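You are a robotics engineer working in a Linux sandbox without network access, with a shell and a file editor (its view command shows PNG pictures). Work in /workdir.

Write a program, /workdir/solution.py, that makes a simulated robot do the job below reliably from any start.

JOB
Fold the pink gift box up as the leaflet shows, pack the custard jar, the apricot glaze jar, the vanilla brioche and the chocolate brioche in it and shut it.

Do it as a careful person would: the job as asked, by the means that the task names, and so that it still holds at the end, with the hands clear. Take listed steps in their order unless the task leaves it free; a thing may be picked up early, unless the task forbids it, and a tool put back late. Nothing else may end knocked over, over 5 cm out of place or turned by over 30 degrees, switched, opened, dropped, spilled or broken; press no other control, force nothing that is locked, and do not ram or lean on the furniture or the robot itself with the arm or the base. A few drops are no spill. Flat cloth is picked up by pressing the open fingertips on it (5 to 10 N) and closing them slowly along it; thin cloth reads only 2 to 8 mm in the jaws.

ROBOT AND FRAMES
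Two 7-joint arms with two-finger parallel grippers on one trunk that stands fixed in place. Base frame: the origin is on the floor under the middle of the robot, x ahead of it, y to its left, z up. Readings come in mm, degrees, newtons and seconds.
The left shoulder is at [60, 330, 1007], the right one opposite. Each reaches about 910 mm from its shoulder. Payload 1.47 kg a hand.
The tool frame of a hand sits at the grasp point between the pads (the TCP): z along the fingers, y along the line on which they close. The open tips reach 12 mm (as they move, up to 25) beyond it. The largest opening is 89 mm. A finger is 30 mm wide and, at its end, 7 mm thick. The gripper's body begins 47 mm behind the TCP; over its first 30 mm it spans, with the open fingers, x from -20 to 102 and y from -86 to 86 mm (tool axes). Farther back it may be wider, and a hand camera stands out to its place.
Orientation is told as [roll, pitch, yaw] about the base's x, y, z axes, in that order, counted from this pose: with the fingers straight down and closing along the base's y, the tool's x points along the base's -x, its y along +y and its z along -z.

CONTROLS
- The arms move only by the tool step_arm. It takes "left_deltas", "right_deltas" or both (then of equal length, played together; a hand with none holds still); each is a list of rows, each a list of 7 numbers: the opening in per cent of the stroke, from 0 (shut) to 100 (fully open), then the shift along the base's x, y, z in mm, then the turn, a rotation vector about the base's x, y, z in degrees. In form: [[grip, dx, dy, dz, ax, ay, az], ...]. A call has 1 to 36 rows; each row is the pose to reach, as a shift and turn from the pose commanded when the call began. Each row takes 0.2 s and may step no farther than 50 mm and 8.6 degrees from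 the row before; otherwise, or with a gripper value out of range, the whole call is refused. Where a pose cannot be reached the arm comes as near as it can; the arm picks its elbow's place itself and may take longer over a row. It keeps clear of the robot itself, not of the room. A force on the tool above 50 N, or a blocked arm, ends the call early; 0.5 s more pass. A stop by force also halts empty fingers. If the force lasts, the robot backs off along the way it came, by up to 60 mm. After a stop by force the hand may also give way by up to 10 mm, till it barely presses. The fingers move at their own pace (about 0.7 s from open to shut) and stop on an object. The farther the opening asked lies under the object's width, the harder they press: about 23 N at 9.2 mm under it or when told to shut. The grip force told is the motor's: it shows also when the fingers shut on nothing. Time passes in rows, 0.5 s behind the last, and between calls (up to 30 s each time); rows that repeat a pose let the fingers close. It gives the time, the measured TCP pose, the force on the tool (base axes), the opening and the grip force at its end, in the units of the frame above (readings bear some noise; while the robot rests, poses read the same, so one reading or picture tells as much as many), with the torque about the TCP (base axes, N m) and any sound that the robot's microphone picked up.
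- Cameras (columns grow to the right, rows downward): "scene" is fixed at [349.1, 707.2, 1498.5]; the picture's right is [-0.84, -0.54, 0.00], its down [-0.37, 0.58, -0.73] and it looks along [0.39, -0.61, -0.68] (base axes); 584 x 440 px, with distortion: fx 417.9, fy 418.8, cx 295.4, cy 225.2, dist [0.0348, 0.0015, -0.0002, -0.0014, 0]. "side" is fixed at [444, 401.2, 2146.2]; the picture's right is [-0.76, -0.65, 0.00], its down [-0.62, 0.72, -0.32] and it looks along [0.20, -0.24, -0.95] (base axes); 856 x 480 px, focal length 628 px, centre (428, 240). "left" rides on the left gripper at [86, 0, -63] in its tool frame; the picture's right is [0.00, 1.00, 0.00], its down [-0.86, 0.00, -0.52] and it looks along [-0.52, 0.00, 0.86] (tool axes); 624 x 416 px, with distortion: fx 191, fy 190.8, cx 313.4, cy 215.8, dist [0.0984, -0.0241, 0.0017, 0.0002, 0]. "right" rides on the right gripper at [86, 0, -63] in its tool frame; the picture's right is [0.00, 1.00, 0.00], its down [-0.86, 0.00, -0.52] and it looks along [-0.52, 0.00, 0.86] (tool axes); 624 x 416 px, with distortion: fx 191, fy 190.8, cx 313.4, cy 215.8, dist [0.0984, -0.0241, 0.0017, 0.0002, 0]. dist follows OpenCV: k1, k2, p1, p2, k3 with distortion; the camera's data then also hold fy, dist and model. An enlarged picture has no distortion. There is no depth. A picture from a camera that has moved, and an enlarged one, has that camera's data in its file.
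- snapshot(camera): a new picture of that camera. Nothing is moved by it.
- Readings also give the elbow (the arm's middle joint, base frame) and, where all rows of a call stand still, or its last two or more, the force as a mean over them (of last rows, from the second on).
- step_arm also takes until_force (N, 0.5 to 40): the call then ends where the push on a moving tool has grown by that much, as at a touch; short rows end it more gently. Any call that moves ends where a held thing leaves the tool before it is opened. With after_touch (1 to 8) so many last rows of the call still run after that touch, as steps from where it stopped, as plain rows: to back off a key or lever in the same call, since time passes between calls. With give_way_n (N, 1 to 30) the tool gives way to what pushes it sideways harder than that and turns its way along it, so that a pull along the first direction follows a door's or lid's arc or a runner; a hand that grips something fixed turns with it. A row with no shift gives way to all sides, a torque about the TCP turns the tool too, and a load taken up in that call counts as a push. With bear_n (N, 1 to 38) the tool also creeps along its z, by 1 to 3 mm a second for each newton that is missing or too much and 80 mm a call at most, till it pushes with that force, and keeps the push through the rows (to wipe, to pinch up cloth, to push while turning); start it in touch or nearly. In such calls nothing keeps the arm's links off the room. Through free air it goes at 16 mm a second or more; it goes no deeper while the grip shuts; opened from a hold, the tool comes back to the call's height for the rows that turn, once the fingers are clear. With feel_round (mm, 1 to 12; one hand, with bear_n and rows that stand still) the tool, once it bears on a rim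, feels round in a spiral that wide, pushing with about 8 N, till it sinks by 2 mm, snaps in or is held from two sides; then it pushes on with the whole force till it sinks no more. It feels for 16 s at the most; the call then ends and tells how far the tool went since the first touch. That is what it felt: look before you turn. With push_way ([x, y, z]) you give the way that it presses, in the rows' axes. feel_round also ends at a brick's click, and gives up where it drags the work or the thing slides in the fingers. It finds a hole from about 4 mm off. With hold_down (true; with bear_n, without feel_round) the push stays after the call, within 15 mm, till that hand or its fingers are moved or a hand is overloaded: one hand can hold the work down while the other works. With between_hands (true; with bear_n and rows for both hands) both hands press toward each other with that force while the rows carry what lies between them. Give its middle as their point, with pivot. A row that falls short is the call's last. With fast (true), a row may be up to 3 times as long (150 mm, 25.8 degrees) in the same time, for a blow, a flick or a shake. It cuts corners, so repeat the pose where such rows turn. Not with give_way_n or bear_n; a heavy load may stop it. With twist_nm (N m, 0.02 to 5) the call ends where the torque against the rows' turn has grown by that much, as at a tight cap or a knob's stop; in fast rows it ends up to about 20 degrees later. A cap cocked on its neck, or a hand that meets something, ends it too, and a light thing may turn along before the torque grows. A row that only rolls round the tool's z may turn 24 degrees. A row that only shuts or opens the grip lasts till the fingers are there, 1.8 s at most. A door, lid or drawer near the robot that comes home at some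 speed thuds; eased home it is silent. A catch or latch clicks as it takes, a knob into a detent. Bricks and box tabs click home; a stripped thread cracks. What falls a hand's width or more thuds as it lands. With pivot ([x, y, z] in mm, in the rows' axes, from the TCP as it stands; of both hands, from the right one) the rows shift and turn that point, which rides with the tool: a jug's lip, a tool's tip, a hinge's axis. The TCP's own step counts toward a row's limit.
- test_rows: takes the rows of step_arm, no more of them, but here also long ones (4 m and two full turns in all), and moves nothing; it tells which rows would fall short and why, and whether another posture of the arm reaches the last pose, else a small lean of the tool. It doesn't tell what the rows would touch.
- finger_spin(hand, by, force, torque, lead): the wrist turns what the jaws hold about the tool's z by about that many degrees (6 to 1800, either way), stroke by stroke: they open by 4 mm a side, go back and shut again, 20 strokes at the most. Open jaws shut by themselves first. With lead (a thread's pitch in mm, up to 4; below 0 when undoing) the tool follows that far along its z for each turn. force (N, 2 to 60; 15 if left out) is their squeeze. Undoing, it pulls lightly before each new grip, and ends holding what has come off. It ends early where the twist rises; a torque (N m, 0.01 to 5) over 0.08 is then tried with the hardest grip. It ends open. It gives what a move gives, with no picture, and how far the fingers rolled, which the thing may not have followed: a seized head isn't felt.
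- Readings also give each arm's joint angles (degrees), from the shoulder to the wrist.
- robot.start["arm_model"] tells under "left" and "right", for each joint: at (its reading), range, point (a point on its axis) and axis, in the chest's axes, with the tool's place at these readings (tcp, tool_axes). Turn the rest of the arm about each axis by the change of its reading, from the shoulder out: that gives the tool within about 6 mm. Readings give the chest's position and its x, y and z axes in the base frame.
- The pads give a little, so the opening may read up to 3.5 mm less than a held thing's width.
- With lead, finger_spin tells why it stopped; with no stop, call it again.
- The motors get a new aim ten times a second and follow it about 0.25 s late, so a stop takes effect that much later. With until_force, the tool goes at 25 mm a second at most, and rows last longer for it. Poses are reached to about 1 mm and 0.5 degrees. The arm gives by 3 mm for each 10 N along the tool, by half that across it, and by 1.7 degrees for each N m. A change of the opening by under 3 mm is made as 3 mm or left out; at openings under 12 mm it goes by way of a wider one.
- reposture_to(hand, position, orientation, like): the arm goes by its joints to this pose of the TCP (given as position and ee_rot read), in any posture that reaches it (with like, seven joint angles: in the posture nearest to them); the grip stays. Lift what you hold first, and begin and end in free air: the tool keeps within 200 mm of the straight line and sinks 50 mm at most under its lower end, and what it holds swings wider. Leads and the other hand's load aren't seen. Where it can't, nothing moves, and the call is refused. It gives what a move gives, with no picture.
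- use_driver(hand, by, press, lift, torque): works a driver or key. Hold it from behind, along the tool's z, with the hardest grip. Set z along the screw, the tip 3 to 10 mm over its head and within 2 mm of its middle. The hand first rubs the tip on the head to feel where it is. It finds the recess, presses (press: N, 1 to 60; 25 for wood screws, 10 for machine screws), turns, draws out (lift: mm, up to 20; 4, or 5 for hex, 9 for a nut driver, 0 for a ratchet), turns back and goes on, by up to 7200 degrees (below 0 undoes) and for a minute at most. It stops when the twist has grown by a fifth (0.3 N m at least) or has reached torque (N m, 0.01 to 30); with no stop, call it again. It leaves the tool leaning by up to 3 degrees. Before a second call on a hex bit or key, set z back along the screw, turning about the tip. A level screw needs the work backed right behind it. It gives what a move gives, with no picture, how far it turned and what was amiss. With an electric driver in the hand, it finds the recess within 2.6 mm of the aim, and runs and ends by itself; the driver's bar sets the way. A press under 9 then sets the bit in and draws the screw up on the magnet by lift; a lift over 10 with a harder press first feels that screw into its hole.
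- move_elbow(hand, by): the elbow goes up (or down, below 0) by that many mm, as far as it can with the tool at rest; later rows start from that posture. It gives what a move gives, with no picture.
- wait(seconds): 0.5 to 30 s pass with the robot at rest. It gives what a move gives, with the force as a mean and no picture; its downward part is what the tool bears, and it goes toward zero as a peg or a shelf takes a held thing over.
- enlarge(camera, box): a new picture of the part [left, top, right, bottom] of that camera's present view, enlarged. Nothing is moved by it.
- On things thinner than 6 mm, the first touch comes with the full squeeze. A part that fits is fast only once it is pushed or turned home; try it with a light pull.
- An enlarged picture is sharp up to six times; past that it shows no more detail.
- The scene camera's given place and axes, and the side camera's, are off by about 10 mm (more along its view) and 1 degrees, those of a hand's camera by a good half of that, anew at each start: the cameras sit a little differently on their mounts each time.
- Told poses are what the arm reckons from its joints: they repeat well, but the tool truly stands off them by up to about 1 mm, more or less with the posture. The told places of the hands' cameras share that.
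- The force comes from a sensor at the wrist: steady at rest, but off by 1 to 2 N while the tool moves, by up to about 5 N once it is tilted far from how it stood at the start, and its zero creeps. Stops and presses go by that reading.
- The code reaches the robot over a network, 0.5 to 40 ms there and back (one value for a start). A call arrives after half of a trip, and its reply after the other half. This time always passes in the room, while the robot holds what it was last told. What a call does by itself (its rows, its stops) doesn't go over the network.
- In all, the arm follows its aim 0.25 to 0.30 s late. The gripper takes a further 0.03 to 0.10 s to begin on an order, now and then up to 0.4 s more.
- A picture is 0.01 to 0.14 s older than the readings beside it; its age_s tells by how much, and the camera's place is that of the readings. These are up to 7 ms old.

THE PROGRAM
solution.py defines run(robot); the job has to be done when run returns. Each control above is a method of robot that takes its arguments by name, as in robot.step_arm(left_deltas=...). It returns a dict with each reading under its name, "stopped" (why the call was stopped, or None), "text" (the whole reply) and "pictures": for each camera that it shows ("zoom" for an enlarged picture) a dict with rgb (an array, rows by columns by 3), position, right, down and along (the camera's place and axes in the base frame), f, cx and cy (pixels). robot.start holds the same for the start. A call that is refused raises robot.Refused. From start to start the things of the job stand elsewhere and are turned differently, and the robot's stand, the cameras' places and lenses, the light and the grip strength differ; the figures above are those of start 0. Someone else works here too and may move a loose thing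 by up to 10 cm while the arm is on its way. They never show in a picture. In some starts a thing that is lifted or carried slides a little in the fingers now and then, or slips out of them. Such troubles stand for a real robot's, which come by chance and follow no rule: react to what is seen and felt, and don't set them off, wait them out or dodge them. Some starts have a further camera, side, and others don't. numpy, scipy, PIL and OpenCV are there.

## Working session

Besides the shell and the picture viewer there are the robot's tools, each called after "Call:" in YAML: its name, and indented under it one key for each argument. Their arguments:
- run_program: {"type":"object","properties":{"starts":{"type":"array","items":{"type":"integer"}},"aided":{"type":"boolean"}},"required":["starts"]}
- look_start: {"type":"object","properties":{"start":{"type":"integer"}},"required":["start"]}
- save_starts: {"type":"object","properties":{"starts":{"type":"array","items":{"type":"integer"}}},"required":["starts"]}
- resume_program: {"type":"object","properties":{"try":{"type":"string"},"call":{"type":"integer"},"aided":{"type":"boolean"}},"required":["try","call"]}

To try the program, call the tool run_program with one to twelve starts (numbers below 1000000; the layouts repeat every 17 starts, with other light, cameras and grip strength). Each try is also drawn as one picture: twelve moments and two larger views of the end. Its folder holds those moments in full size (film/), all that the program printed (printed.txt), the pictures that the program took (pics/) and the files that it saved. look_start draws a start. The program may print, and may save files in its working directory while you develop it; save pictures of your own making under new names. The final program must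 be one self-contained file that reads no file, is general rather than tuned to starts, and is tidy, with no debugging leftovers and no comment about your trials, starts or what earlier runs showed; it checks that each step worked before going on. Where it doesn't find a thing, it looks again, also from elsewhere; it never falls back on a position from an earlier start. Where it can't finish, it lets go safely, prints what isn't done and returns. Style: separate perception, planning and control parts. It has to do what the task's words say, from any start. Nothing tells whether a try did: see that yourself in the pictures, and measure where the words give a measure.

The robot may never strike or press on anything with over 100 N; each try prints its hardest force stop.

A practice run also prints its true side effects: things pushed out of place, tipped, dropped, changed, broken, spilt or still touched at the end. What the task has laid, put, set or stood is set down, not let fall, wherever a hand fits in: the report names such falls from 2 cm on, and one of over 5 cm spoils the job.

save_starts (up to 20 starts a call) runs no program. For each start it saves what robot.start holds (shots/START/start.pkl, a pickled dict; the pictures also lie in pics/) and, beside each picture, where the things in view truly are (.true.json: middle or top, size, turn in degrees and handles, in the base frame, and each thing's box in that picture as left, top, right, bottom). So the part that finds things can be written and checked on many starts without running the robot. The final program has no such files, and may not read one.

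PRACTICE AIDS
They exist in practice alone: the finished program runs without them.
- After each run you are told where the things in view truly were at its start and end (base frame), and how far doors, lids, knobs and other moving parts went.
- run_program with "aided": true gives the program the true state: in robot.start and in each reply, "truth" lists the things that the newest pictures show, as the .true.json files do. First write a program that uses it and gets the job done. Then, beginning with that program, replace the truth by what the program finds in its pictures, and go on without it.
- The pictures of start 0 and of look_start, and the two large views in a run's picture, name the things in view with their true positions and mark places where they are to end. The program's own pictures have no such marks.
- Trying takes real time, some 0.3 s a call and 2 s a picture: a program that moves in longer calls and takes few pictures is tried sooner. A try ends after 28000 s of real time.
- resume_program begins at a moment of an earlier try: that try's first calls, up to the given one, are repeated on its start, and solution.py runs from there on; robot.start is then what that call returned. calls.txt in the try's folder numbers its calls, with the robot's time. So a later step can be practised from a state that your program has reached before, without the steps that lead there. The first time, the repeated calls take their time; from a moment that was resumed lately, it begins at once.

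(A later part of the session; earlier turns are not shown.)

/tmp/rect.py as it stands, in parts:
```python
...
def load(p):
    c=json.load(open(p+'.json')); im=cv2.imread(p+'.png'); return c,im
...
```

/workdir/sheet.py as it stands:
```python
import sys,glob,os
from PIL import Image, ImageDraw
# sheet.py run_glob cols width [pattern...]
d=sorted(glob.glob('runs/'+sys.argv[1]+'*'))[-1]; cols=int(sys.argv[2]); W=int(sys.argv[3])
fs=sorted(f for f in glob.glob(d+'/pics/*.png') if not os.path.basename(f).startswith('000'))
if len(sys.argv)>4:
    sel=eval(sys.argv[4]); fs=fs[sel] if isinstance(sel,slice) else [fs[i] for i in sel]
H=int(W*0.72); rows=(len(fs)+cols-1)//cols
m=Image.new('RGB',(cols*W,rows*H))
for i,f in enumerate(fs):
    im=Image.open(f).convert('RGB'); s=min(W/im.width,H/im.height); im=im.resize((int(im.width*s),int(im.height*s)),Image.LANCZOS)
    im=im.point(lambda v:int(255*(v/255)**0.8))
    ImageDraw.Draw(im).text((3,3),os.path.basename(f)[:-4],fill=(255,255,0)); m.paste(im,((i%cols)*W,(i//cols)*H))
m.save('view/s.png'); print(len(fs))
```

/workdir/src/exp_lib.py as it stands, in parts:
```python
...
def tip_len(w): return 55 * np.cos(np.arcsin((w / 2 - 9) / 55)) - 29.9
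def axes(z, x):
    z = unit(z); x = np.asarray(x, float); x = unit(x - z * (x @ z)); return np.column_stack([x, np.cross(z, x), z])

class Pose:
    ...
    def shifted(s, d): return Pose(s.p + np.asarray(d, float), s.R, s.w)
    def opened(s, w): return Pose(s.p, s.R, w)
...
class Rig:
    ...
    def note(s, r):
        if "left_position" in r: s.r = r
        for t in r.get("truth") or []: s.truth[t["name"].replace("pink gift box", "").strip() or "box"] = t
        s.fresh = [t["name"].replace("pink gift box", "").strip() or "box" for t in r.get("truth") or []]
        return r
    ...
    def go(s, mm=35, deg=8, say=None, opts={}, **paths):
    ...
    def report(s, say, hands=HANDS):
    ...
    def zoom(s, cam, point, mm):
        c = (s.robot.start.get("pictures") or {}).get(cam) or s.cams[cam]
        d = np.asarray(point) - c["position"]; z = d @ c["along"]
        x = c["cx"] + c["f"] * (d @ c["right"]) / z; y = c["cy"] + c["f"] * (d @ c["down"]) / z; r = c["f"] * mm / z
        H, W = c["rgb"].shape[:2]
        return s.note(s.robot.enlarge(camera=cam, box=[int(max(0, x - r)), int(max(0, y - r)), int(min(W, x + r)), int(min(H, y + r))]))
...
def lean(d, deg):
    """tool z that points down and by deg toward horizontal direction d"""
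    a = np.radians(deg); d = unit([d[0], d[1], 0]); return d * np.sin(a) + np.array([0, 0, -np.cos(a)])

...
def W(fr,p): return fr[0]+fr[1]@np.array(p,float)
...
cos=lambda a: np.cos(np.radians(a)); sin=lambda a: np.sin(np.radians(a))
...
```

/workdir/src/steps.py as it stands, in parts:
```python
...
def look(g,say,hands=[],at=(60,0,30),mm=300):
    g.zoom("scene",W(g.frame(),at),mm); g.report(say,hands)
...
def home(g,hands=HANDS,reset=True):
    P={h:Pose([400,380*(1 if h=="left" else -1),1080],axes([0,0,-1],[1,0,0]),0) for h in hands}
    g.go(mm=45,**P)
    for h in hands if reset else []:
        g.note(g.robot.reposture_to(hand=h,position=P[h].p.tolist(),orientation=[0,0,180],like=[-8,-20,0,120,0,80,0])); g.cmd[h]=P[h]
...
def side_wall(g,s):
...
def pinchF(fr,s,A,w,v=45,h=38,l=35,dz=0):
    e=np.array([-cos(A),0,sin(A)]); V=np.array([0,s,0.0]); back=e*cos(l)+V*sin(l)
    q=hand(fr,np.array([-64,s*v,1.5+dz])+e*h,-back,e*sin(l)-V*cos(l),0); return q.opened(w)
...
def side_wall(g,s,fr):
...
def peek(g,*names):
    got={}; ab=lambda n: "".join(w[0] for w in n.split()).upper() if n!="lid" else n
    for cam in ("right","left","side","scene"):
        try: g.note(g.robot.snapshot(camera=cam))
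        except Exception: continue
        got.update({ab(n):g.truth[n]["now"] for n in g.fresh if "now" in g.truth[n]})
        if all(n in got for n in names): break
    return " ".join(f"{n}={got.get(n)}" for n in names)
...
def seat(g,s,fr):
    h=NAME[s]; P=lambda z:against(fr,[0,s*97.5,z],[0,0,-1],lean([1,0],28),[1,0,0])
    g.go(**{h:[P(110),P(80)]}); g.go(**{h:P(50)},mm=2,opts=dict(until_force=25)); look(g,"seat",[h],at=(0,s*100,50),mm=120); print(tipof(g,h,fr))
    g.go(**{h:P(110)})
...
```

```bash
cd /workdir; sed -n 262,275p runs/035_start0/calls.txt; cat > /tmp/e.py <<'EOF'
def run(robot):
    g = Rig(robot); g.cams={"scene":g.note(robot.snapshot(camera="scene"))["pictures"]["scene"]}
    fr=(np.array([546,191,740.0]),np.eye(3))
    g.go(left=g.cmd["left"].shifted([-30,60,60])); home(g)
    P=pinchF(fr,1,90,45)
    g.go(left=[P.shifted([0,0,110]),pinchF(fr,1,90,45,h=95),P]); g.go(left=[P.opened(0)]*4); g.go(left=pinchF(fr,1,90,0,dz=-3)); look(g,"held",["left"])
    side_wall(g,-1,fr); seat(g,-1,fr)
    g.go(left=[g.cmd["left"].opened(40)]*3); g.go(left=pinchF(fr,1,90,40,h=130)); home(g); look(g,"free",at=(0,0,80),mm=200); print(peek(g,"FW","BW","ROW","RWT","RIW","lid"))
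EOF
cat src/exp_lib.py src/steps.py /tmp/e.py > solution.py
```

```text
262 573.3 s step_arm
263 574.7 s step_arm
264 574.7 s enlarge
265 574.7 s snapshot
266 576.0 s step_arm
267 578.0 s step_arm
268 578.1 s enlarge
269 578.9 s step_arm
270 581.0 s step_arm
271 582.8 s step_arm
272 583.5 s step_arm
273 583.5 s enlarge
274 586.6 s step_arm
275 587.9 s step_arm
```

Call:
resume_program:
  try: "035_start0"
  call: 269
  aided: true

```text
start 0: the program crashed; ended at 616 s after 19 calls; force stops 0; side effects: giftbox front is still touched; giftbox right inner is still touched; picture: runs/036_start0/film.png
truly, at the start (base frame, mm): pink gift box middle [562.0, 131.0, 741.0], turned -84.0 degrees; custard jar middle [673.0, -223.0, 774.0], turned -175.0 degrees; pink gift box inside top [566.0, 132.0, 743.0], turned -84.0 degrees; apricot glaze jar middle [771.0, -304.0, 774.0], turned -175.0 degrees; vanilla brioche middle [762.0, -215.0, 774.0], turned 5.0 degrees; chocolate brioche middle [681.0, -313.0, 774.0], turned 5.0 degrees; pink gift box front wall middle [463.0, 121.0, 741.0], turned to 0.0 degrees (shut 90.0, open 0.0); pink gift box right front ear middle [477.0, -7.0, 741.0], turned to 0.0 degrees (shut 90.0, open 0.0); pink gift box left front ear middle [451.0, 249.0, 741.0], turned to -0.0 degrees (shut 90.0, open 0.0); pink gift box right outer wall middle [576.0, -7.0, 741.0], turned to 0.0 degrees (shut 90.0, open 0.0); pink gift box left outer wall middle [548.0, 270.0, 741.0], turned to 0.0 degrees (shut 90.0, open 0.0); pink gift box right wall top middle [580.0, -46.0, 741.0], turned to 0.0 degrees (shut 90.0, open 0.0); pink gift box back wall middle [661.0, 141.0, 741.0], turned to -0.0 degrees (shut 90.0, open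 0.0); pink gift box left wall top middle [544.0, 308.0, 741.0], turned to 0.0 degrees (shut 90.0, open 0.0); pink gift box right inner wall middle [584.0, -84.0, 741.0], turned to 0.0 degrees (shut 90.0, open 0.0); pink gift box right back ear middle [673.0, 13.0, 741.0], turned to 0.0 degrees (shut 90.0, open 0.0)
truly, at the end (base frame, mm): pink gift box middle [547.0, 191.0, 741.0], turned -90.0 degrees; custard jar middle [673.0, -223.0, 774.0], turned -175.0 degrees; pink gift box inside top [551.0, 191.0, 743.0], turned -90.0 degrees; apricot glaze jar middle [771.0, -304.0, 774.0], turned -175.0 degrees; vanilla brioche middle [762.0, -215.0, 774.0], turned 5.0 degrees; chocolate brioche middle [681.0, -313.0, 774.0], turned 5.0 degrees; pink gift box right wall top middle [546.0, 91.0, 812.0], turned to 99.2 degrees (shut 90.0, open 0.0); pink gift box right inner wall middle [546.0, 124.0, 792.0], turned to 24.3 degrees (shut 90.0, open 0.0); pink gift box right front ear middle [511.0, 91.0, 776.0], turned to 89.6 degrees (shut 90.0, open 0.0); pink gift box right outer wall middle [546.0, 88.0, 777.0], turned to 89.9 degrees (shut 90.0, open 0.0); pink gift box left front ear middle [511.0, 291.0, 776.0], turned to 89.6 degrees (shut 90.0, open 0.0); pink gift box front wall middle [482.0, 191.0, 777.0], turned to 89.8 degrees (shut 90.0, open 0.0); pink gift box right back ear middle [583.0, 91.0, 777.0], turned to 89.6 degrees (shut 90.0, open 0.0); pink gift box left inner wall middle [547.0, 287.0, 777.0], turned to 85.4 degrees (shut 90.0, open 0.0); pink gift box left wall top middle [547.0, 291.0, 812.0], turned to 94.0 degrees (shut 90.0, open 0.0); pink gift box left outer wall middle [547.0, 295.0, 777.0], turned to 89.6 degrees (shut 90.0,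 open 0.0)
truly, parts that move: pink gift box front wall turns from 90 (shut) to 0 (open) degrees: 0 at the start, 0 to 90.1 on the way, 89.8 at the end; pink gift box right front ear turns from 90 (shut) to 0 (open) degrees: 0 at the start, 0 to 89.9 on the way, 89.6 at the end; pink gift box left front ear turns from 90 (shut) to 0 (open) degrees: -0 at the start, -0 to 89.6 on the way, 89.6 at the end; pink gift box right outer wall turns from 90 (shut) to 0 (open) degrees: 0 at the start, 0 to 90.3 on the way, 89.9 at the end; pink gift box left outer wall turns from 90 (shut) to 0 (open) degrees: 0 at the start, 0 to 89.7 on the way, 89.6 at the end; pink gift box right wall top turns from 90 (shut) to 0 (open) degrees: 0 at the start, 0 to 99.2 on the way, 99.2 at the end; pink gift box back wall turns from 90 (shut) to 0 (open) degrees: -0 at the start, -0 to 88.9 on the way, 88.9 at the end; pink gift box left wall top turns from 90 (shut) to 0 (open) degrees: 0 at the start, 0 to 94 on the way, 94 at the end
held #10 lF(-1.6,0.0,4.7) e(0.1,-0.3,2.6) w2.8 g19.5 rF(-0.2,0.0,0.1) | 546,192,741 y-90 t0 BW=89 FW=90 LBE=90 LFE=90 LIW=85 LLW=4 LOW=90 LWT=94 lid=-9 RFE=84
tilted #13 lF(-0.4,-0.2,-0.7) rF(-0.1,-0.1,-0.2) | 546,193,760 y-90 t10 BW=89 FW=90 LBE=90 LFE=90 LIW=85 LOW=90 LWT=94
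     ('l', [11, 14, -14, 134, 54, 50, -136], 1279) ('r', [12, 31, 5, 122, 96, 43, -64], 1232)
lifted #17 lF(-0.4,0.8,4.6) rF(-0.7,-0.5,-0.1) | 547,192,742 y-90 t0 FW=90 LFE=90 LIW=85 LOW=90 LWT=94 RFE=89 RIW=5 ROW=86 RWT=6
roll90 #19 lF(-0.5,0.8,4.6) rF(0.5,0.2,2.2) w55.6 g1.1 | 547,192,741 y-90 t0 FW=90 LFE=90 LIW=85 LOW=90 LWT=94 RBE=90 RFE=90 RIW=12 ROW=90 RWT=73
   ! right hand out of reach, approached as far as the arm can: row 10 (row 10: the arm is stretched; short by 4.0 mm and 5.0 degrees)
Traceback (most recent call last):
  File "solution.py", line 342, in run
    side_wall(g,-1,fr); seat(g,-1,fr)
    ~~~~~~~~~^^^^^^^^^
  File "solution.py", line 331, in side_wall
    g.go(**{h:[keyRoll(fr,s,x) for x in np.arange(a,b+1,5)]},mm=8); L(f"roll{b}")
    ~~~~^^^^^^^^^^^^^^^^^^^^^^^^^^^^^^^^^^^^^^^^^^^^^^^^^^^^^^^^^^
  File "solution.py", line 74, in go
    if "out of reach" in r["text"]: raise RuntimeError("out of reach")
                                    ^^^^^^^^^^^^^^^^^^^^^^^^^^^^^^^^^^
RuntimeError: out of reach
```

```bash
cd /workdir; sed -n 269,290p runs/036_start0/calls.txt | tr '\n' ';'; cat > /tmp/e.py <<'EOF'
def run(robot):
    g = Rig(robot); g.cams={"scene":g.note(robot.snapshot(camera="scene"))["pictures"]["scene"]}
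    fr=(np.array([546,191,740.0]),np.eye(3))
    g.go(left=g.cmd["left"].shifted([-30,60,60])); home(g)
    P=pinchF(fr,1,90,45)
    g.go(left=[P.shifted([0,0,110]),pinchF(fr,1,90,45,h=95),P]); g.go(left=[P.opened(0)]*4)
    fr=(np.array([540,110,740.0]),np.eye(3))
    g.go(left=pinchF(fr,1,90,0,dz=1),mm=15)
    g.go(left=pinchF(fr,1,90,0,dz=-3)); look(g,"held",["left"])
    side_wall(g,-1,fr); seat(g,-1,fr)
    g.go(left=[g.cmd["left"].opened(40)]*3); g.go(left=pinchF(fr,1,90,40,h=130)); home(g); look(g,"free",at=(0,0,80),mm=200); print(peek(g,"FW","BW","ROW","RWT","RIW","lid"))
EOF
cat src/exp_lib.py src/steps.py /tmp/e.py > solution.py
```

```text
269 578.9 s step_arm;270 578.9 s snapshot;271 580.0 s step_arm;272 583.1 s step_arm;273 586.9 s reposture_to;274 590.8 s reposture_to;275 594.9 s step_arm;276 596.6 s step_arm;277 597.4 s step_arm;278 597.4 s enlarge;279 600.9 s step_arm;280 602.3 s step_arm;281 602.3 s enlarge;282 603.4 s step_arm;283 604.7 s step_arm;284 608.8 s step_arm;285 608.8 s enlarge;286 613.2 s step_arm;287 613.2 s enlarge;288 615.7 s step_arm;
```

Call:
resume_program:
  try: "035_start0"
  call: 269
  aided: true

```text
start 0: the program ran to its end; ended at 644 s after 44 calls; force stops 0; side effects: none; picture: runs/037_start0/film.png
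truly, at the start (base frame, mm): pink gift box middle [562.0, 131.0, 741.0], turned -84.0 degrees; custard jar middle [673.0, -223.0, 774.0], turned -175.0 degrees; pink gift box inside top [566.0, 132.0, 743.0], turned -84.0 degrees; apricot glaze jar middle [771.0, -304.0, 774.0], turned -175.0 degrees; vanilla brioche middle [762.0, -215.0, 774.0], turned 5.0 degrees; chocolate brioche middle [681.0, -313.0, 774.0], turned 5.0 degrees; pink gift box front wall middle [463.0, 121.0, 741.0], turned to 0.0 degrees (shut 90.0, open 0.0); pink gift box right front ear middle [477.0, -7.0, 741.0], turned to 0.0 degrees (shut 90.0, open 0.0); pink gift box left front ear middle [451.0, 249.0, 741.0], turned to -0.0 degrees (shut 90.0, open 0.0); pink gift box right outer wall middle [576.0, -7.0, 741.0], turned to 0.0 degrees (shut 90.0, open 0.0); pink gift box left outer wall middle [548.0, 270.0, 741.0], turned to 0.0 degrees (shut 90.0, open 0.0); pink gift box right wall top middle [580.0, -46.0, 741.0], turned to 0.0 degrees (shut 90.0, open 0.0); pink gift box back wall middle [661.0, 141.0, 741.0], turned to -0.0 degrees (shut 90.0, open 0.0); pink gift box left wall top middle [544.0, 308.0, 741.0], turned to 0.0 degrees (shut 90.0, open 0.0); pink gift box right inner wall middle [584.0, -84.0, 741.0], turned to 0.0 degrees (shut 90.0, open 0.0); pink gift box right back ear middle [673.0, 13.0, 741.0], turned to 0.0 degrees (shut 90.0, open 0.0)
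truly, at the end (base frame, mm): pink gift box middle [541.0, 111.0, 741.0], turned -90.0 degrees; custard jar middle [673.0, -223.0, 774.0], turned -175.0 degrees; pink gift box inside top [545.0, 111.0, 743.0], turned -90.0 degrees; apricot glaze jar middle [771.0, -304.0, 774.0], turned -175.0 degrees; vanilla brioche middle [762.0, -215.0, 774.0], turned 5.0 degrees; chocolate brioche middle [681.0, -313.0, 774.0], turned 5.0 degrees; pink gift box left lid wing middle [615.0, 229.0, 875.0], turned to 4.2 degrees (shut 90.0, open 0.0); pink gift box left wall top middle [541.0, 211.0, 812.0], turned to 94.0 degrees (shut 90.0, open 0.0); pink gift box left front ear middle [506.0, 211.0, 776.0], turned to 89.6 degrees (shut 90.0, open 0.0); pink gift box tuck flap middle [632.0, 111.0, 967.0], turned to -0.0 degrees (shut 90.0, open 0.0); pink gift box left outer wall middle [541.0, 214.0, 777.0], turned to 89.6 degrees (shut 90.0, open 0.0); pink gift box left inner wall middle [541.0, 207.0, 777.0], turned to 85.4 degrees (shut 90.0, open 0.0); pink gift box lid middle [617.0, 111.0, 874.0], turned to -8.5 degrees (shut 90.0, open 0.0); pink gift box front wall middle [477.0, 111.0, 777.0], turned to 89.9 degrees (shut 90.0, open 0.0)
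truly, parts that move: pink gift box front wall turns from 90 (shut) to 0 (open) degrees: 0 at the start, 0 to 90 on the way, 89.9 at the end; pink gift box right front ear turns from 90 (shut) to 0 (open) degrees: 0 at the start, 0 to 90 on the way, 89.6 at the end; pink gift box left front ear turns from 90 (shut) to 0 (open) degrees: -0 at the start, -0 to 89.6 on the way, 89.6 at the end; pink gift box right outer wall turns from 90 (shut) to 0 (open) degrees: 0 at the start, 0 to 90.4 on the way, 89.6 at the end; pink gift box left outer wall turns from 90 (shut) to 0 (open) degrees: 0 at the start, 0 to 89.6 on the way, 89.6 at the end; pink gift box right wall top turns from 90 (shut) to 0 (open) degrees: 0 at the start, 0 to 99.4 on the way, 93.1 at the end; pink gift box back wall turns from 90 (shut) to 0 (open) degrees: -0 at the start, -0 to 88.9 on the way, 88.9 at the end; pink gift box left wall top turns from 90 (shut) to 0 (open) degrees: 0 at the start, 0 to 94 on the way, 94 at the end
held #11 lF(-2.3,-0.2,5.8) e(0.5,-0.2,2.5) w3.1 g20.5 rF(-0.2,-0.1,0.4) | 540,110,741 y-90 t0 BW=89 FW=90 LBE=90 LFE=90 LIW=85 LLW=4 LOW=90 LWT=94 lid=-9 RFE=84
tilted #14 lF(-0.3,0.1,-0.7) rF(-0.1,0.0,-0.2) | 540,112,760 y-90 t10 BW=89 FW=90 LBE=90 LFE=90 LIW=85 LOW=90 LWT=94
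     ('l', [17, 13, -8, 135, 60, 43, -130], 1280) ('r', [7, 28, -1, 127, 89, 51, -66], 1240)
lifted #18 lF(-0.9,0.3,5.3) rF(0.2,-0.6,0.1) | 541,111,742 y-90 t0 FW=90 LFE=90 LIW=85 LOW=90 LWT=94 RFE=89 RIW=6 ROW=85 RWT=6
roll90 #20 lF(-0.1,0.2,3.9) rF(0.3,0.1,1.9) w55.6 g0.9 | 542,111,741 y-90 t0 FW=90 LFE=90 LIW=85 LOW=90 LWT=94 RBE=90 RFE=90 RIW=12 ROW=90 RWT=74
roll160 #22 lF(-0.5,0.5,5.0) rF(-0.5,-0.9,4.2) e(0.8,-0.1,2.7) w35.3 g2.5 | 542,111,741 y-90 t0 FW=90 LFE=90 LIW=85 LOW=90 LWT=94 RBE=90 RFE=90 RIW=59 ROW=90 RWT=99
roll180 #24 lF(-0.1,0.3,4.8) rF(0.6,3.8,10.0) e(0.9,3.5,7.0) w24.5 g13.0 | 542,111,741 y-90 t0 FW=90 LFE=90 LIW=85 LOW=90 LWT=94 RBE=90 RFE=90 RIW=97 ROW=90 RWT=74
squeeze #26 lF(0.1,0.7,4.4) rF(-3.7,-4.1,13.0) e(1.0,0.2,7.4) w17.5 g21.9 | 542,111,741 y-90 t0 FW=90 LFE=90 LIW=85 LOW=90 LWT=94 RBE=90 RFE=90 RIW=108 ROW=90 RWT=72
down #28 lF(0.4,0.6,4.1) rF(-6.0,-5.6,23.1) e(1.1,0.2,14.4) w17.5 g21.7 | 542,111,741 y-90 t0 FW=90 LFE=90 LIW=85 LOW=90 LWT=94 RBE=90 RFE=90 RIW=108 ROW=90 RWT=72
     ('l', [17, 13, -8, 135, 60, 43, -130], 1280) ('r', [37, 56, 26, 74, 118, -62, -97], 1134)
up #31 lF(-0.1,0.3,4.8) rF(0.2,0.2,0.1) | 542,111,742 y-90 t0 FW=90 LBE=90 LFE=90 LIW=85 LOW=90 LWT=94 RFE=90 RIW=102 ROW=90 RWT=77
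   ! heard: click, click
seat #34 lF(-0.1,-0.3,0.9) rF(-1.1,0.0,2.6) | 541,111,741 y-90 t0 FW=90 LFE=90 LIW=85 LOW=90 LWT=94 RBE=90 RFE=90 RIW=86 ROW=90 RWT=93
[ 11.8 -96.3  80.8]
free #41 lF(-0.1,-0.4,0.4) rF(-0.1,0.3,0.2) | 541,111,741 y-90 t0 FW=90 LBE=90 LFE=90 LIW=85 LLW=4 LOW=90 LWT=94 lid=-8
FW=89.9 BW=None ROW=None RWT=None RIW=None lid=-8.5
```

```bash
cd /workdir
python3 sheet.py 037 4 480; tail -3 runs/037_start0/calls.txt
```

```text
16
311 643.9 s snapshot
312 643.9 s snapshot
313 643.9 s snapshot
```

View /workdir/view/s.png

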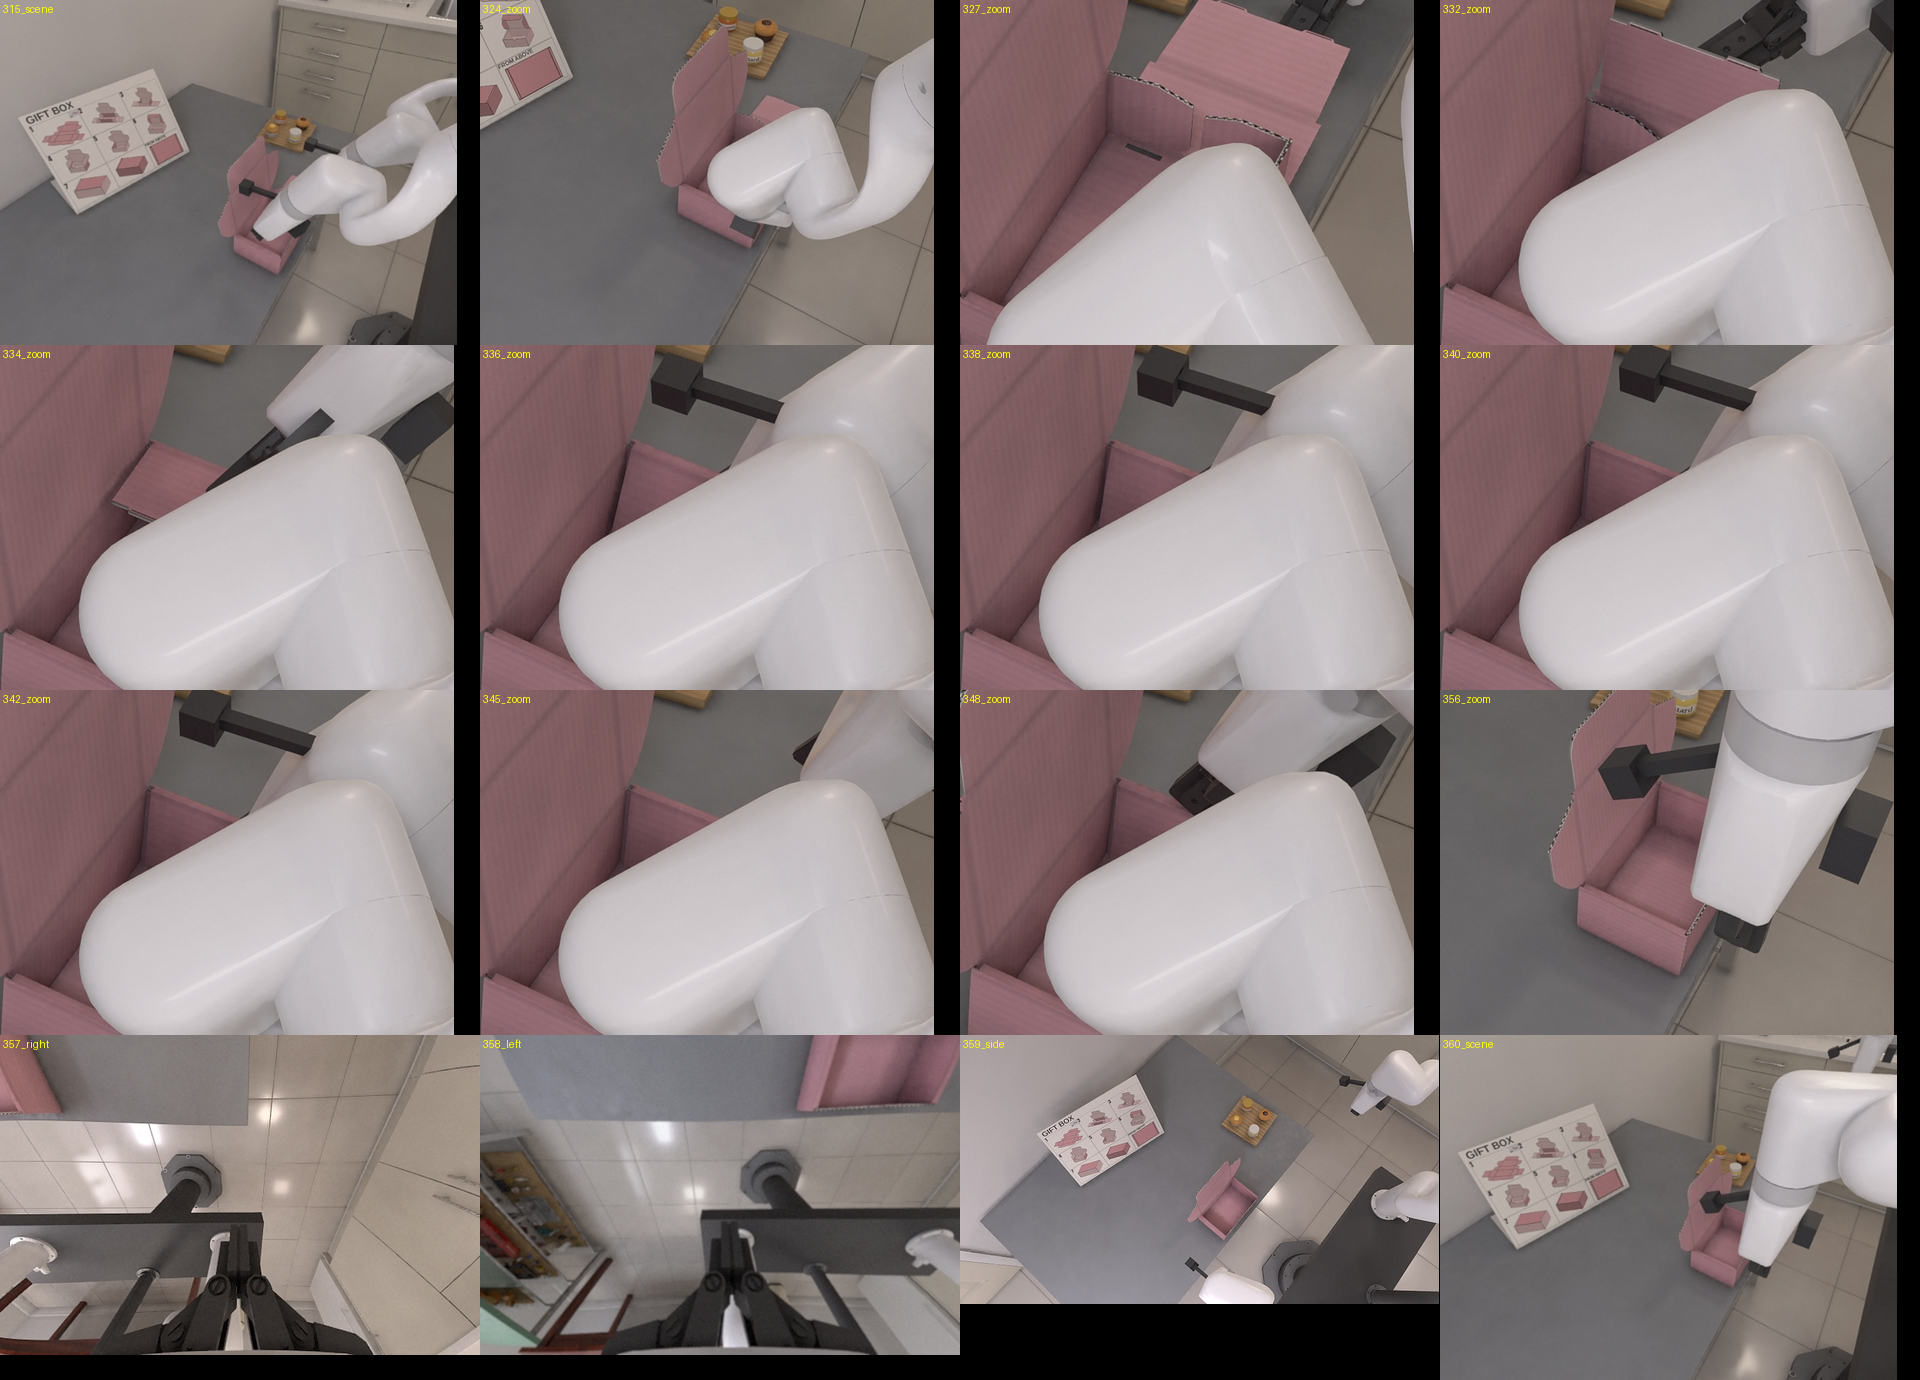

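View /workdir/view/leaflet.png

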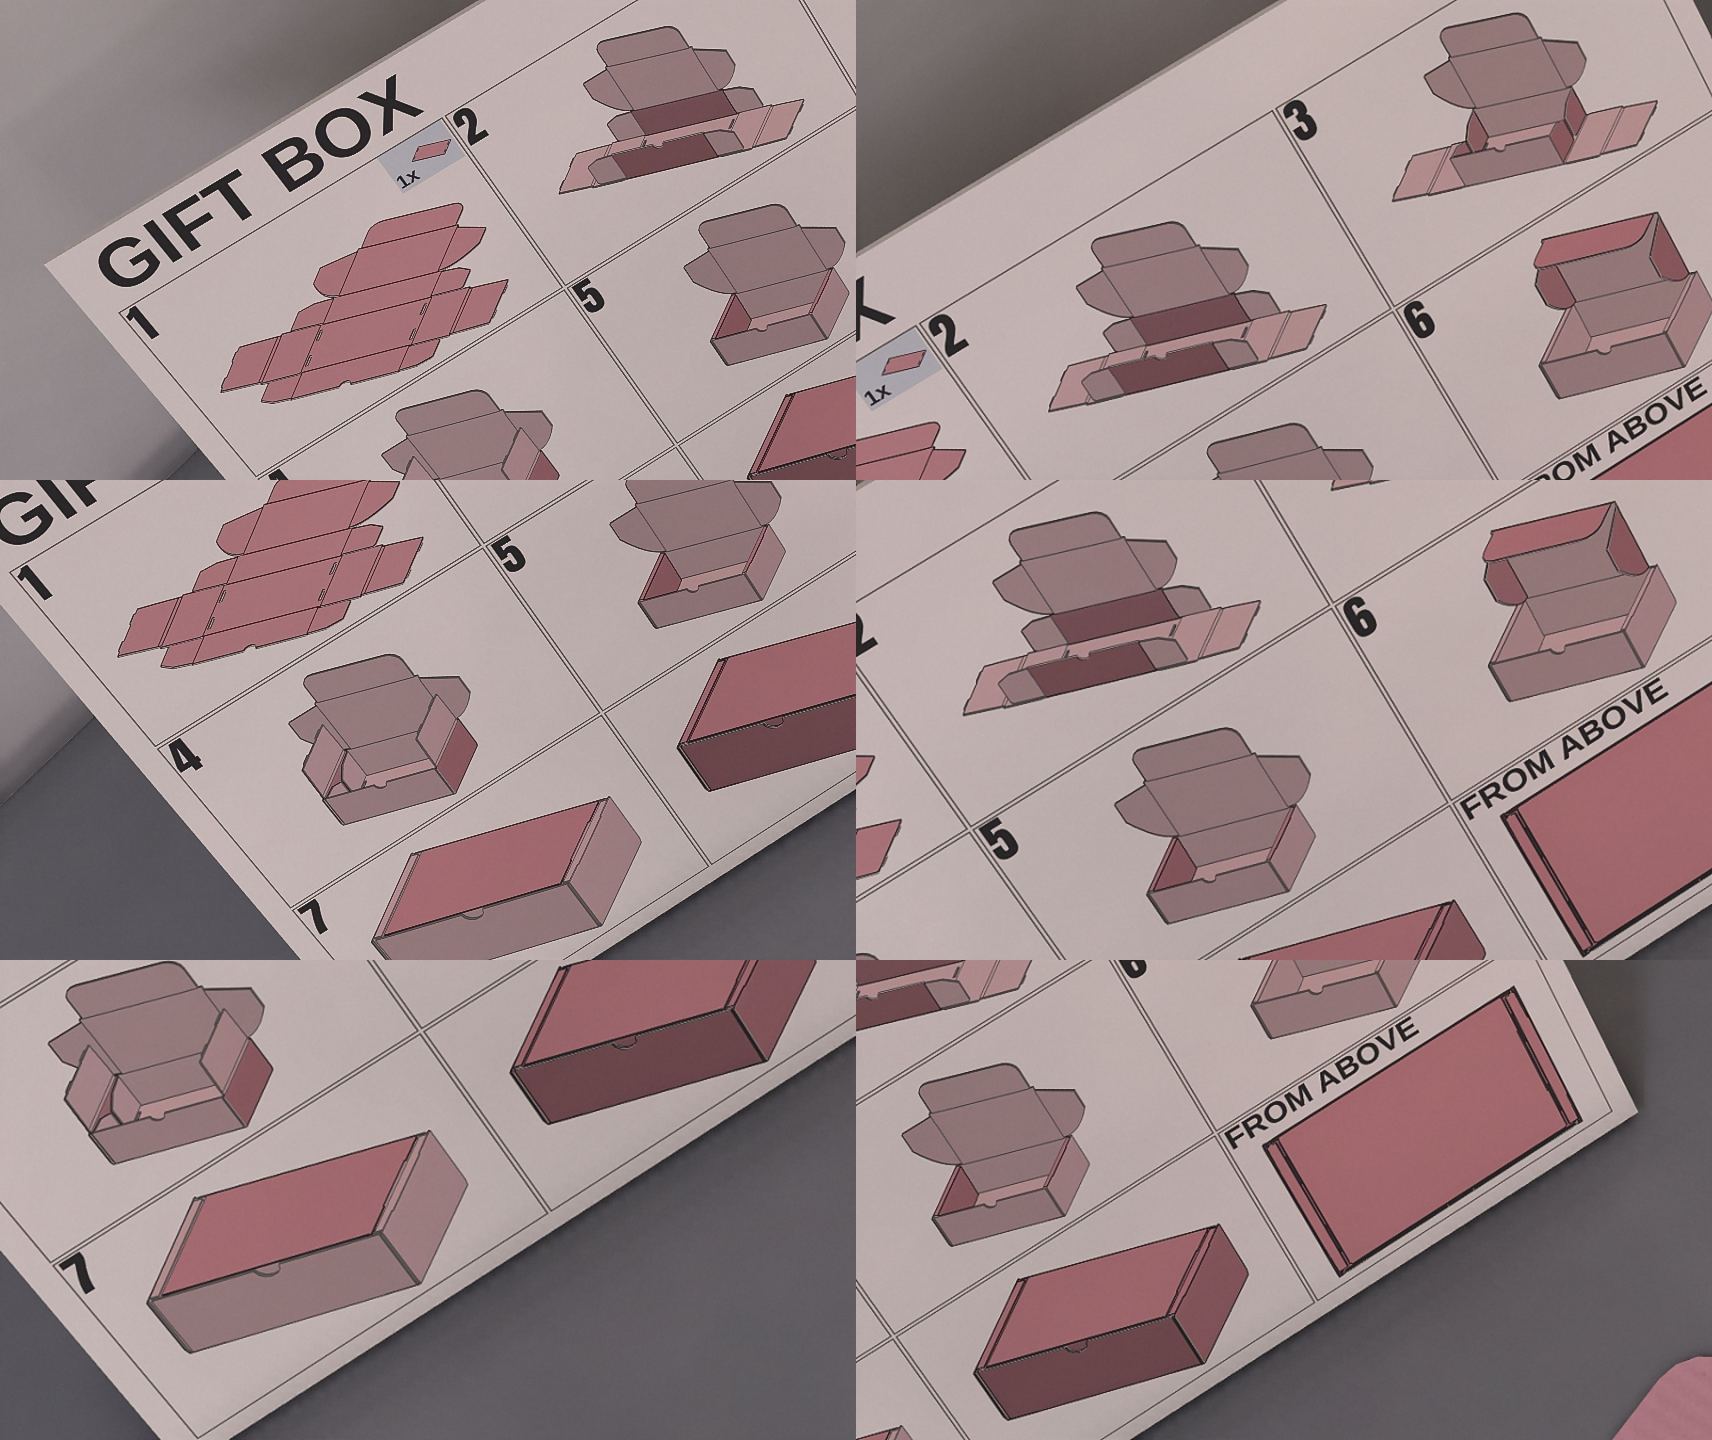

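```bash
cd /workdir; python3 - <<'EOF'
import json
t=json.load(open('shots/0/pics/000_scene.true.json'))
for x in (t if isinstance(t,list) else t.get('things',t)):
    if 'gift box ' not in x['name'] or 'inside' in x['name']: print(x)
EOF
cat >> src/steps.py <<'EOF'
def grasp(p,az,l,w,z=27):
    "pads' centre 8 mm behind the tips on the item's axis, z above its foot p"
    d=np.array([cos(az),sin(az),0]); R=axes(lean(d,l),d)
    return Pose(np.array(p,float)+[0,0,z]-R[:,2]*(tip_len(50)-10),R,w)
EOF
cat > /tmp/e.py <<'EOF'
def run(robot):
    g = Rig(robot); g.cams={"scene":g.note(robot.snapshot(camera="scene"))["pictures"]["scene"]}
    fr=(np.array([541,111,740.0]),np.eye(3))
    items={"custard jar":(673,-223),"apricot glaze jar":(771,-304),"vanilla brioche":(762,-215),"chocolate brioche":(681,-313)}
    g.note(robot.snapshot(camera="right"))
    g.go(right=Pose([640,-260,960],axes(lean([1,0],35),[1,0,0]),80)); g.note(robot.snapshot(camera="right"))
    for n,uv,l in (("custard jar",(33,40),40),("apricot glaze jar",(33,-40),40),("vanilla brioche",(-22,40),25),("chocolate brioche",(-22,-40),25)):
        p=[*items[n],752]; G=lambda w:grasp(p,5,l,w); D=45 if "jar" in n else 54
        g.go(right=[G(75).shifted([0,0,120]),G(75).shifted([0,0,60])]); g.note(robot.snapshot(camera="right")); g.go(right=G(75),mm=15)
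        if D==45: g.go(right=[G(30)]*4); g.report("grip",["right"]); w=30
        else:
            for w in (60,57,54,51,48,45):
                g.go(right=[G(w)]*3); print(w,g.r["right_opening"],g.r["right_gripper_force"])
                if g.r["right_gripper_force"]>2: break
        g.zoom("scene",p,70)
        g.go(right=G(w).shifted([0,0,10]),mm=5); g.go(right=[G(w).shifted([0,0,100])]*4); g.report("lifted",["right"])
        P=lambda z,w:grasp(W(fr,[*uv,3+z]),0,l,w)
        g.go(right=[P(100,w).shifted([-50,0,0]),P(80,w).shifted([-10,0,0]),P(50,w),P(8,w)]); g.note(robot.snapshot(camera="right"))
        g.go(right=P(-4,w),mm=2,opts=dict(until_force=2)); g.report("set",["right"]); print(g.cmd["right"].p-P(0,w).p)
        g.go(right=[g.cmd["right"].opened(D+9)]*3); g.go(right=[P(50,D+9).shifted([-10,0,0]),P(110,D+9).shifted([-60,0,0])])
        look(g,"placed",at=(0,0,50),mm=130); print([g.truth[n][k] for k in ("centre","tilt")])
    g.note(robot.snapshot(camera="right")); home(g,["right"])
EOF
cat src/exp_lib.py src/steps.py /tmp/e.py > solution.py
```

```text
{'name': 'pink gift box', 'centre': [562.0, 131.0, 741.0], 'size': [206.0, 128.0, 3.0], 'yaw': -84.0, 'tilt': 0, 'foot_top_z': [740.0, 743.0], 'box': [311, 241, 396, 325]}
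{'name': 'custard jar', 'centre': [673.0, -223.0, 774.0], 'size': [45.0, 45.0, 44.0], 'yaw': -175.0, 'tilt': 0, 'foot_top_z': [752.0, 796.0], 'box': [368, 162, 386, 184]}
{'name': 'pink gift box inside', 'top': [566.0, 132.0, 743.0], 'size': [162.0, 101.0], 'yaw': -84.0}
{'name': 'apricot glaze jar', 'centre': [771.0, -304.0, 774.0], 'size': [45.0, 45.0, 44.0], 'yaw': -175.0, 'tilt': 0, 'foot_top_z': [752.0, 796.0], 'box': [351, 140, 366, 160]}
{'name': 'vanilla brioche', 'centre': [762.0, -215.0, 774.0], 'size': [54.0, 54.0, 44.0], 'yaw': 5.0, 'tilt': 0, 'foot_top_z': [752.0, 796.0], 'box': [338, 157, 357, 176]}
{'name': 'chocolate brioche', 'centre': [681.0, -313.0, 774.0], 'size': [54.0, 54.0, 44.0], 'yaw': 5.0, 'tilt': 0, 'foot_top_z': [752.0, 796.0], 'box': [377, 149, 396, 167]}
```

Call:
resume_program:
  try: "037_start0"
  call: 308
  aided: true

```text
start 0: the program ran to its end; ended at 730 s after 68 calls; force stops 1, the hardest at 50 N; side effects: gb jam was dropped, not set down; apricot glaze jar was let fall 6 cm into its place; chocolate brioche was let fall 4 cm into its place; picture: runs/038_start0/film.png
truly, at the start (base frame, mm): pink gift box middle [562.0, 131.0, 741.0], turned -84.0 degrees; custard jar middle [673.0, -223.0, 774.0], turned -175.0 degrees; pink gift box inside top [566.0, 132.0, 743.0], turned -84.0 degrees; apricot glaze jar middle [771.0, -304.0, 774.0], turned -175.0 degrees; vanilla brioche middle [762.0, -215.0, 774.0], turned 5.0 degrees; chocolate brioche middle [681.0, -313.0, 774.0], turned 5.0 degrees; pink gift box front wall middle [463.0, 121.0, 741.0], turned to 0.0 degrees (shut 90.0, open 0.0); pink gift box right front ear middle [477.0, -7.0, 741.0], turned to 0.0 degrees (shut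 90.0, open 0.0); pink gift box left front ear middle [451.0, 249.0, 741.0], turned to -0.0 degrees (shut 90.0, open 0.0); pink gift box right outer wall middle [576.0, -7.0, 741.0], turned to 0.0 degrees (shut 90.0, open 0.0); pink gift box left outer wall middle [548.0, 270.0, 741.0], turned to 0.0 degrees (shut 90.0, open 0.0); pink gift box right wall top middle [580.0, -46.0, 741.0], turned to 0.0 degrees (shut 90.0, open 0.0); pink gift box back wall middle [661.0, 141.0, 741.0], turned to -0.0 degrees (shut 90.0, open 0.0); pink gift box left wall top middle [544.0, 308.0, 741.0], turned to 0.0 degrees (shut 90.0, open 0.0); pink gift box right inner wall middle [584.0, -84.0, 741.0], turned to 0.0 degrees (shut 90.0, open 0.0); pink gift box right back ear middle [673.0, 13.0, 741.0], turned to 0.0 degrees (shut 90.0, open 0.0)
truly, at the end (base frame, mm): pink gift box middle [541.0, 156.0, 741.0], turned -85.0 degrees; custard jar middle [581.0, 149.0, 765.0], turned -178.0 degrees; pink gift box inside top [545.0, 156.0, 743.0], turned -85.0 degrees; apricot glaze jar middle [568.0, 86.0, 765.0], turned -175.0 degrees; vanilla brioche middle [521.0, 149.0, 765.0], turned -1.0 degrees; chocolate brioche middle [516.0, 81.0, 769.0], turned 3.0 degrees; pink gift box left lid wing middle [602.0, 280.0, 875.0], turned to 4.3 degrees (shut 90.0, open 0.0); pink gift box left wall top middle [533.0, 256.0, 812.0], turned to 94.0 degrees (shut 90.0, open 0.0); pink gift box tuck flap middle [627.0, 163.0, 968.0], turned to -0.0 degrees (shut 90.0, open 0.0); pink gift box left outer wall middle [532.0, 259.0, 777.0], turned to 89.6 degrees (shut 90.0, open 0.0); pink gift box left inner wall middle [533.0, 252.0, 777.0], turned to 85.4 degrees (shut 90.0, open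 0.0); pink gift box lid middle [614.0, 162.0, 874.0], turned to -7.7 degrees (shut 90.0, open 0.0); pink gift box front wall middle [477.0, 151.0, 777.0], turned to 89.9 degrees (shut 90.0, open 0.0); pink gift box back wall middle [605.0, 161.0, 777.0], turned to 89.7 degrees (shut 90.0, open 0.0); pink gift box right wall top middle [549.0, 56.0, 812.0], turned to 93.0 degrees (shut 90.0, open 0.0)
truly, parts that move: pink gift box front wall turns from 90 (shut) to 0 (open) degrees: 0 at the start, 0 to 90 on the way, 89.9 at the end; pink gift box right front ear turns from 90 (shut) to 0 (open) degrees: 0 at the start, 0 to 90 on the way, 89.6 at the end; pink gift box left front ear turns from 90 (shut) to 0 (open) degrees: -0 at the start, -0 to 89.6 on the way, 89.6 at the end; pink gift box right outer wall turns from 90 (shut) to 0 (open) degrees: 0 at the start, 0 to 90.4 on the way, 89.6 at the end; pink gift box left outer wall turns from 90 (shut) to 0 (open) degrees: 0 at the start, 0 to 89.6 on the way, 89.6 at the end; pink gift box right wall top turns from 90 (shut) to 0 (open) degrees: 0 at the start, 0 to 99.4 on the way, 93 at the end; pink gift box back wall turns from 90 (shut) to 0 (open) degrees: -0 at the start, -0 to 89.7 on the way, 89.7 at the end; pink gift box left wall top turns from 90 (shut) to 0 (open) degrees: 0 at the start, 0 to 94 on the way, 94 at the end
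 the hardest at 50 N
placed #31 lF(-0.1,-0.5,0.6) rF(-0.1,0.3,0.3) | 539,158,741 y-84 t0 BW=90 FW=90 lid=-8 RBE=90 RFE=90 RIW=86 ROW=90 RWT=93
[[568.0, 89.0, 765.0], 91]
   ! stops so far: 1, the hardest at 50 N
   ! stops so far: 1, the hardest at 50 N
   ! stops so far: 1, the hardest at 50 N
60 59.8 0.0
   ! stops so far: 1, the hardest at 50 N
57 56.7 0.1
   ! stops so far: 1, the hardest at 50 N
54 53.9 0.0
   ! stops so far: 1, the hardest at 50 N
51 51.4 0.7
   ! stops so far: 1, the hardest at 50 N
48 49.7 1.8
   ! stops so far: 1, the hardest at 50 N
45 47.9 3.4
   ! stops so far: 1, the hardest at 50 N
   ! stops so far: 1, the hardest at 50 N
lifted #43 lF(-0.2,-0.4,0.6) rF(0.0,0.2,-0.5) w47.6 g3.3 | 539,158,741 y-84 t0 LIW=85 LLW=4 LOW=90 LWT=94 RBE=90 ROW=90 RWT=93
   ! stops so far: 1, the hardest at 50 N
   ! stops so far: 1, the hardest at 50 N
set #46 lF(-0.1,-0.3,0.4) rF(0.2,0.2,0.2) w47.6 g3.2 | 539,158,741 y-84 t0 BW=90 FW=90 LIW=85 LOW=90 LWT=94 RBE=90 RFE=90 RIW=86 ROW=90 RWT=93
[-0.42375118 -0.2         0.6705972 ]
   ! stops so far: 1, the hardest at 50 N
   ! stops so far: 1, the hardest at 50 N
placed #49 lF(-0.1,-0.3,0.3) rF(-0.1,0.2,-0.1) | 539,158,741 y-84 t0 FW=90 LIW=85 LOW=90 LWT=94 lid=-8 RFE=90 RIW=86 ROW=90 RWT=93
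[[520.0, 151.0, 765.0], 0]
   ! stops so far: 1, the hardest at 50 N
   ! stops so far: 1, the hardest at 50 N
   ! stops so far: 1, the hardest at 50 N
60 59.8 0.1
   ! stops so far: 1, the hardest at 50 N
57 56.7 0.0
   ! stops so far: 1, the hardest at 50 N
54 53.9 0.1
   ! stops so far: 1, the hardest at 50 N
51 51.4 0.7
   ! stops so far: 1, the hardest at 50 N
48 50.0 2.1
   ! stops so far: 1, the hardest at 50 N
   ! stops so far: 1, the hardest at 50 N
lifted #60 lF(-0.1,-0.3,0.6) rF(0.0,0.1,-0.4) w49.7 g1.9 | 539,158,741 y-84 t0 FW=90 LIW=85 LLW=4 LOW=90 LWT=94 lid=-8 RWT=93
   ! stops so far: 1, the hardest at 50 N | stopped in row 18 (right hand): the held thing left the tool; the commanded pose is now the measured one
   ! stops so far: 1, the hardest at 50 N
set #63 lF(-0.1,-0.4,0.4) rF(0.1,0.2,-0.9) w50.0 g3.4 | 541,156,741 y-85 t0 BW=90 FW=90 LIW=85 lid=-8 RBE=90 RFE=90 RIW=86 ROW=90 RWT=93
[-0.12375118  1.3        11.5705972 ]
   ! stops so far: 1, the hardest at 50 N
   ! stops so far: 1, the hardest at 50 N
placed #66 lF(-0.1,-0.1,0.5) rF(0.4,0.1,0.3) | 541,156,741 y-85 t0 BW=90 FW=90 lid=-8 RBE=90 RFE=90 RIW=86 ROW=90 RWT=93
[[516.0, 81.0, 769.0], 88]
   ! stops so far: 1, the hardest at 50 N
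```

```bash
cd /workdir; grep -v "^   ! stops so far: 1, the hardest at 50 N$" runs/038_start0/printed.txt | head -14; python3 sheet.py 038 4 480
```

```text
grip #9 lF(0.0,-0.5,0.2) rF(0.4,-0.5,0.5) w44.8 g23.0 | 541,111,741 y-90 t0 BW=89 LLW=4 LWT=94 RBE=90 RFE=90 RIW=86 ROW=90 RWT=93
lifted #12 lF(0.0,-0.5,0.2) rF(0.0,0.2,-1.0) w44.8 g22.5 | 541,111,741 y-90 t0 LLW=4 lid=-8 RBE=90 RFE=90 RIW=86 ROW=90 RWT=93
set #15 lF(0.2,-0.6,0.5) rF(0.0,0.2,-0.9) w44.8 g23.5 | 535,158,741 y-87 t0 BW=90 FW=90 LBE=90 LIW=85 lid=-8 RBE=90 RFE=90 RIW=86 ROW=90 RWT=93
[ 1.07708661 -0.8         5.05492766]
placed #18 lF(0.1,-0.4,0.2) rF(0.1,0.4,0.0) | 535,158,741 y-87 t0 BW=90 FW=90 LIW=85 LWT=94 lid=-8 RFE=90 RIW=86 ROW=90 RWT=93
[[575.0, 150.0, 765.0], 0]
grip #22 lF(0.0,-0.5,0.4) rF(-0.2,-0.8,0.6) w44.8 g23.4 | 539,155,741 y-84 t0 FW=90 LFE=90 LIW=85 LLW=4 LOW=90 LWT=94 lid=-8
lifted #25 lF(-0.1,-0.5,0.5) rF(0.0,0.2,-1.1) w44.8 g22.8 | 539,155,741 y-84 t0 FW=90 LIW=85 LLW=4 LOW=90 LWT=94 lid=-8 RBE=90
   ! stops so far: 1, the hardest at 50 N | stopped in row 18 (right hand): the force on the tool passed its limit at 50 N (the readings are from after the stop); the commanded pose is now the measured one
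set #28 lF(-0.0,-0.3,0.4) rF(0.5,0.5,0.4) w44.8 g22.9 | 539,158,741 y-84 t0 BW=90 FW=90 lid=-8 RBE=90 RFE=90 RIW=86 ROW=90 RWT=93
[ 3.87708661  6.7        58.85492766]
placed #31 lF(-0.1,-0.5,0.6) rF(-0.1,0.3,0.3) | 539,158,741 y-84 t0 BW=90 FW=90 lid=-8 RBE=90 RFE=90 RIW=86 ROW=90 RWT=93
[[568.0, 89.0, 765.0], 91]
60 59.8 0.0
20
```

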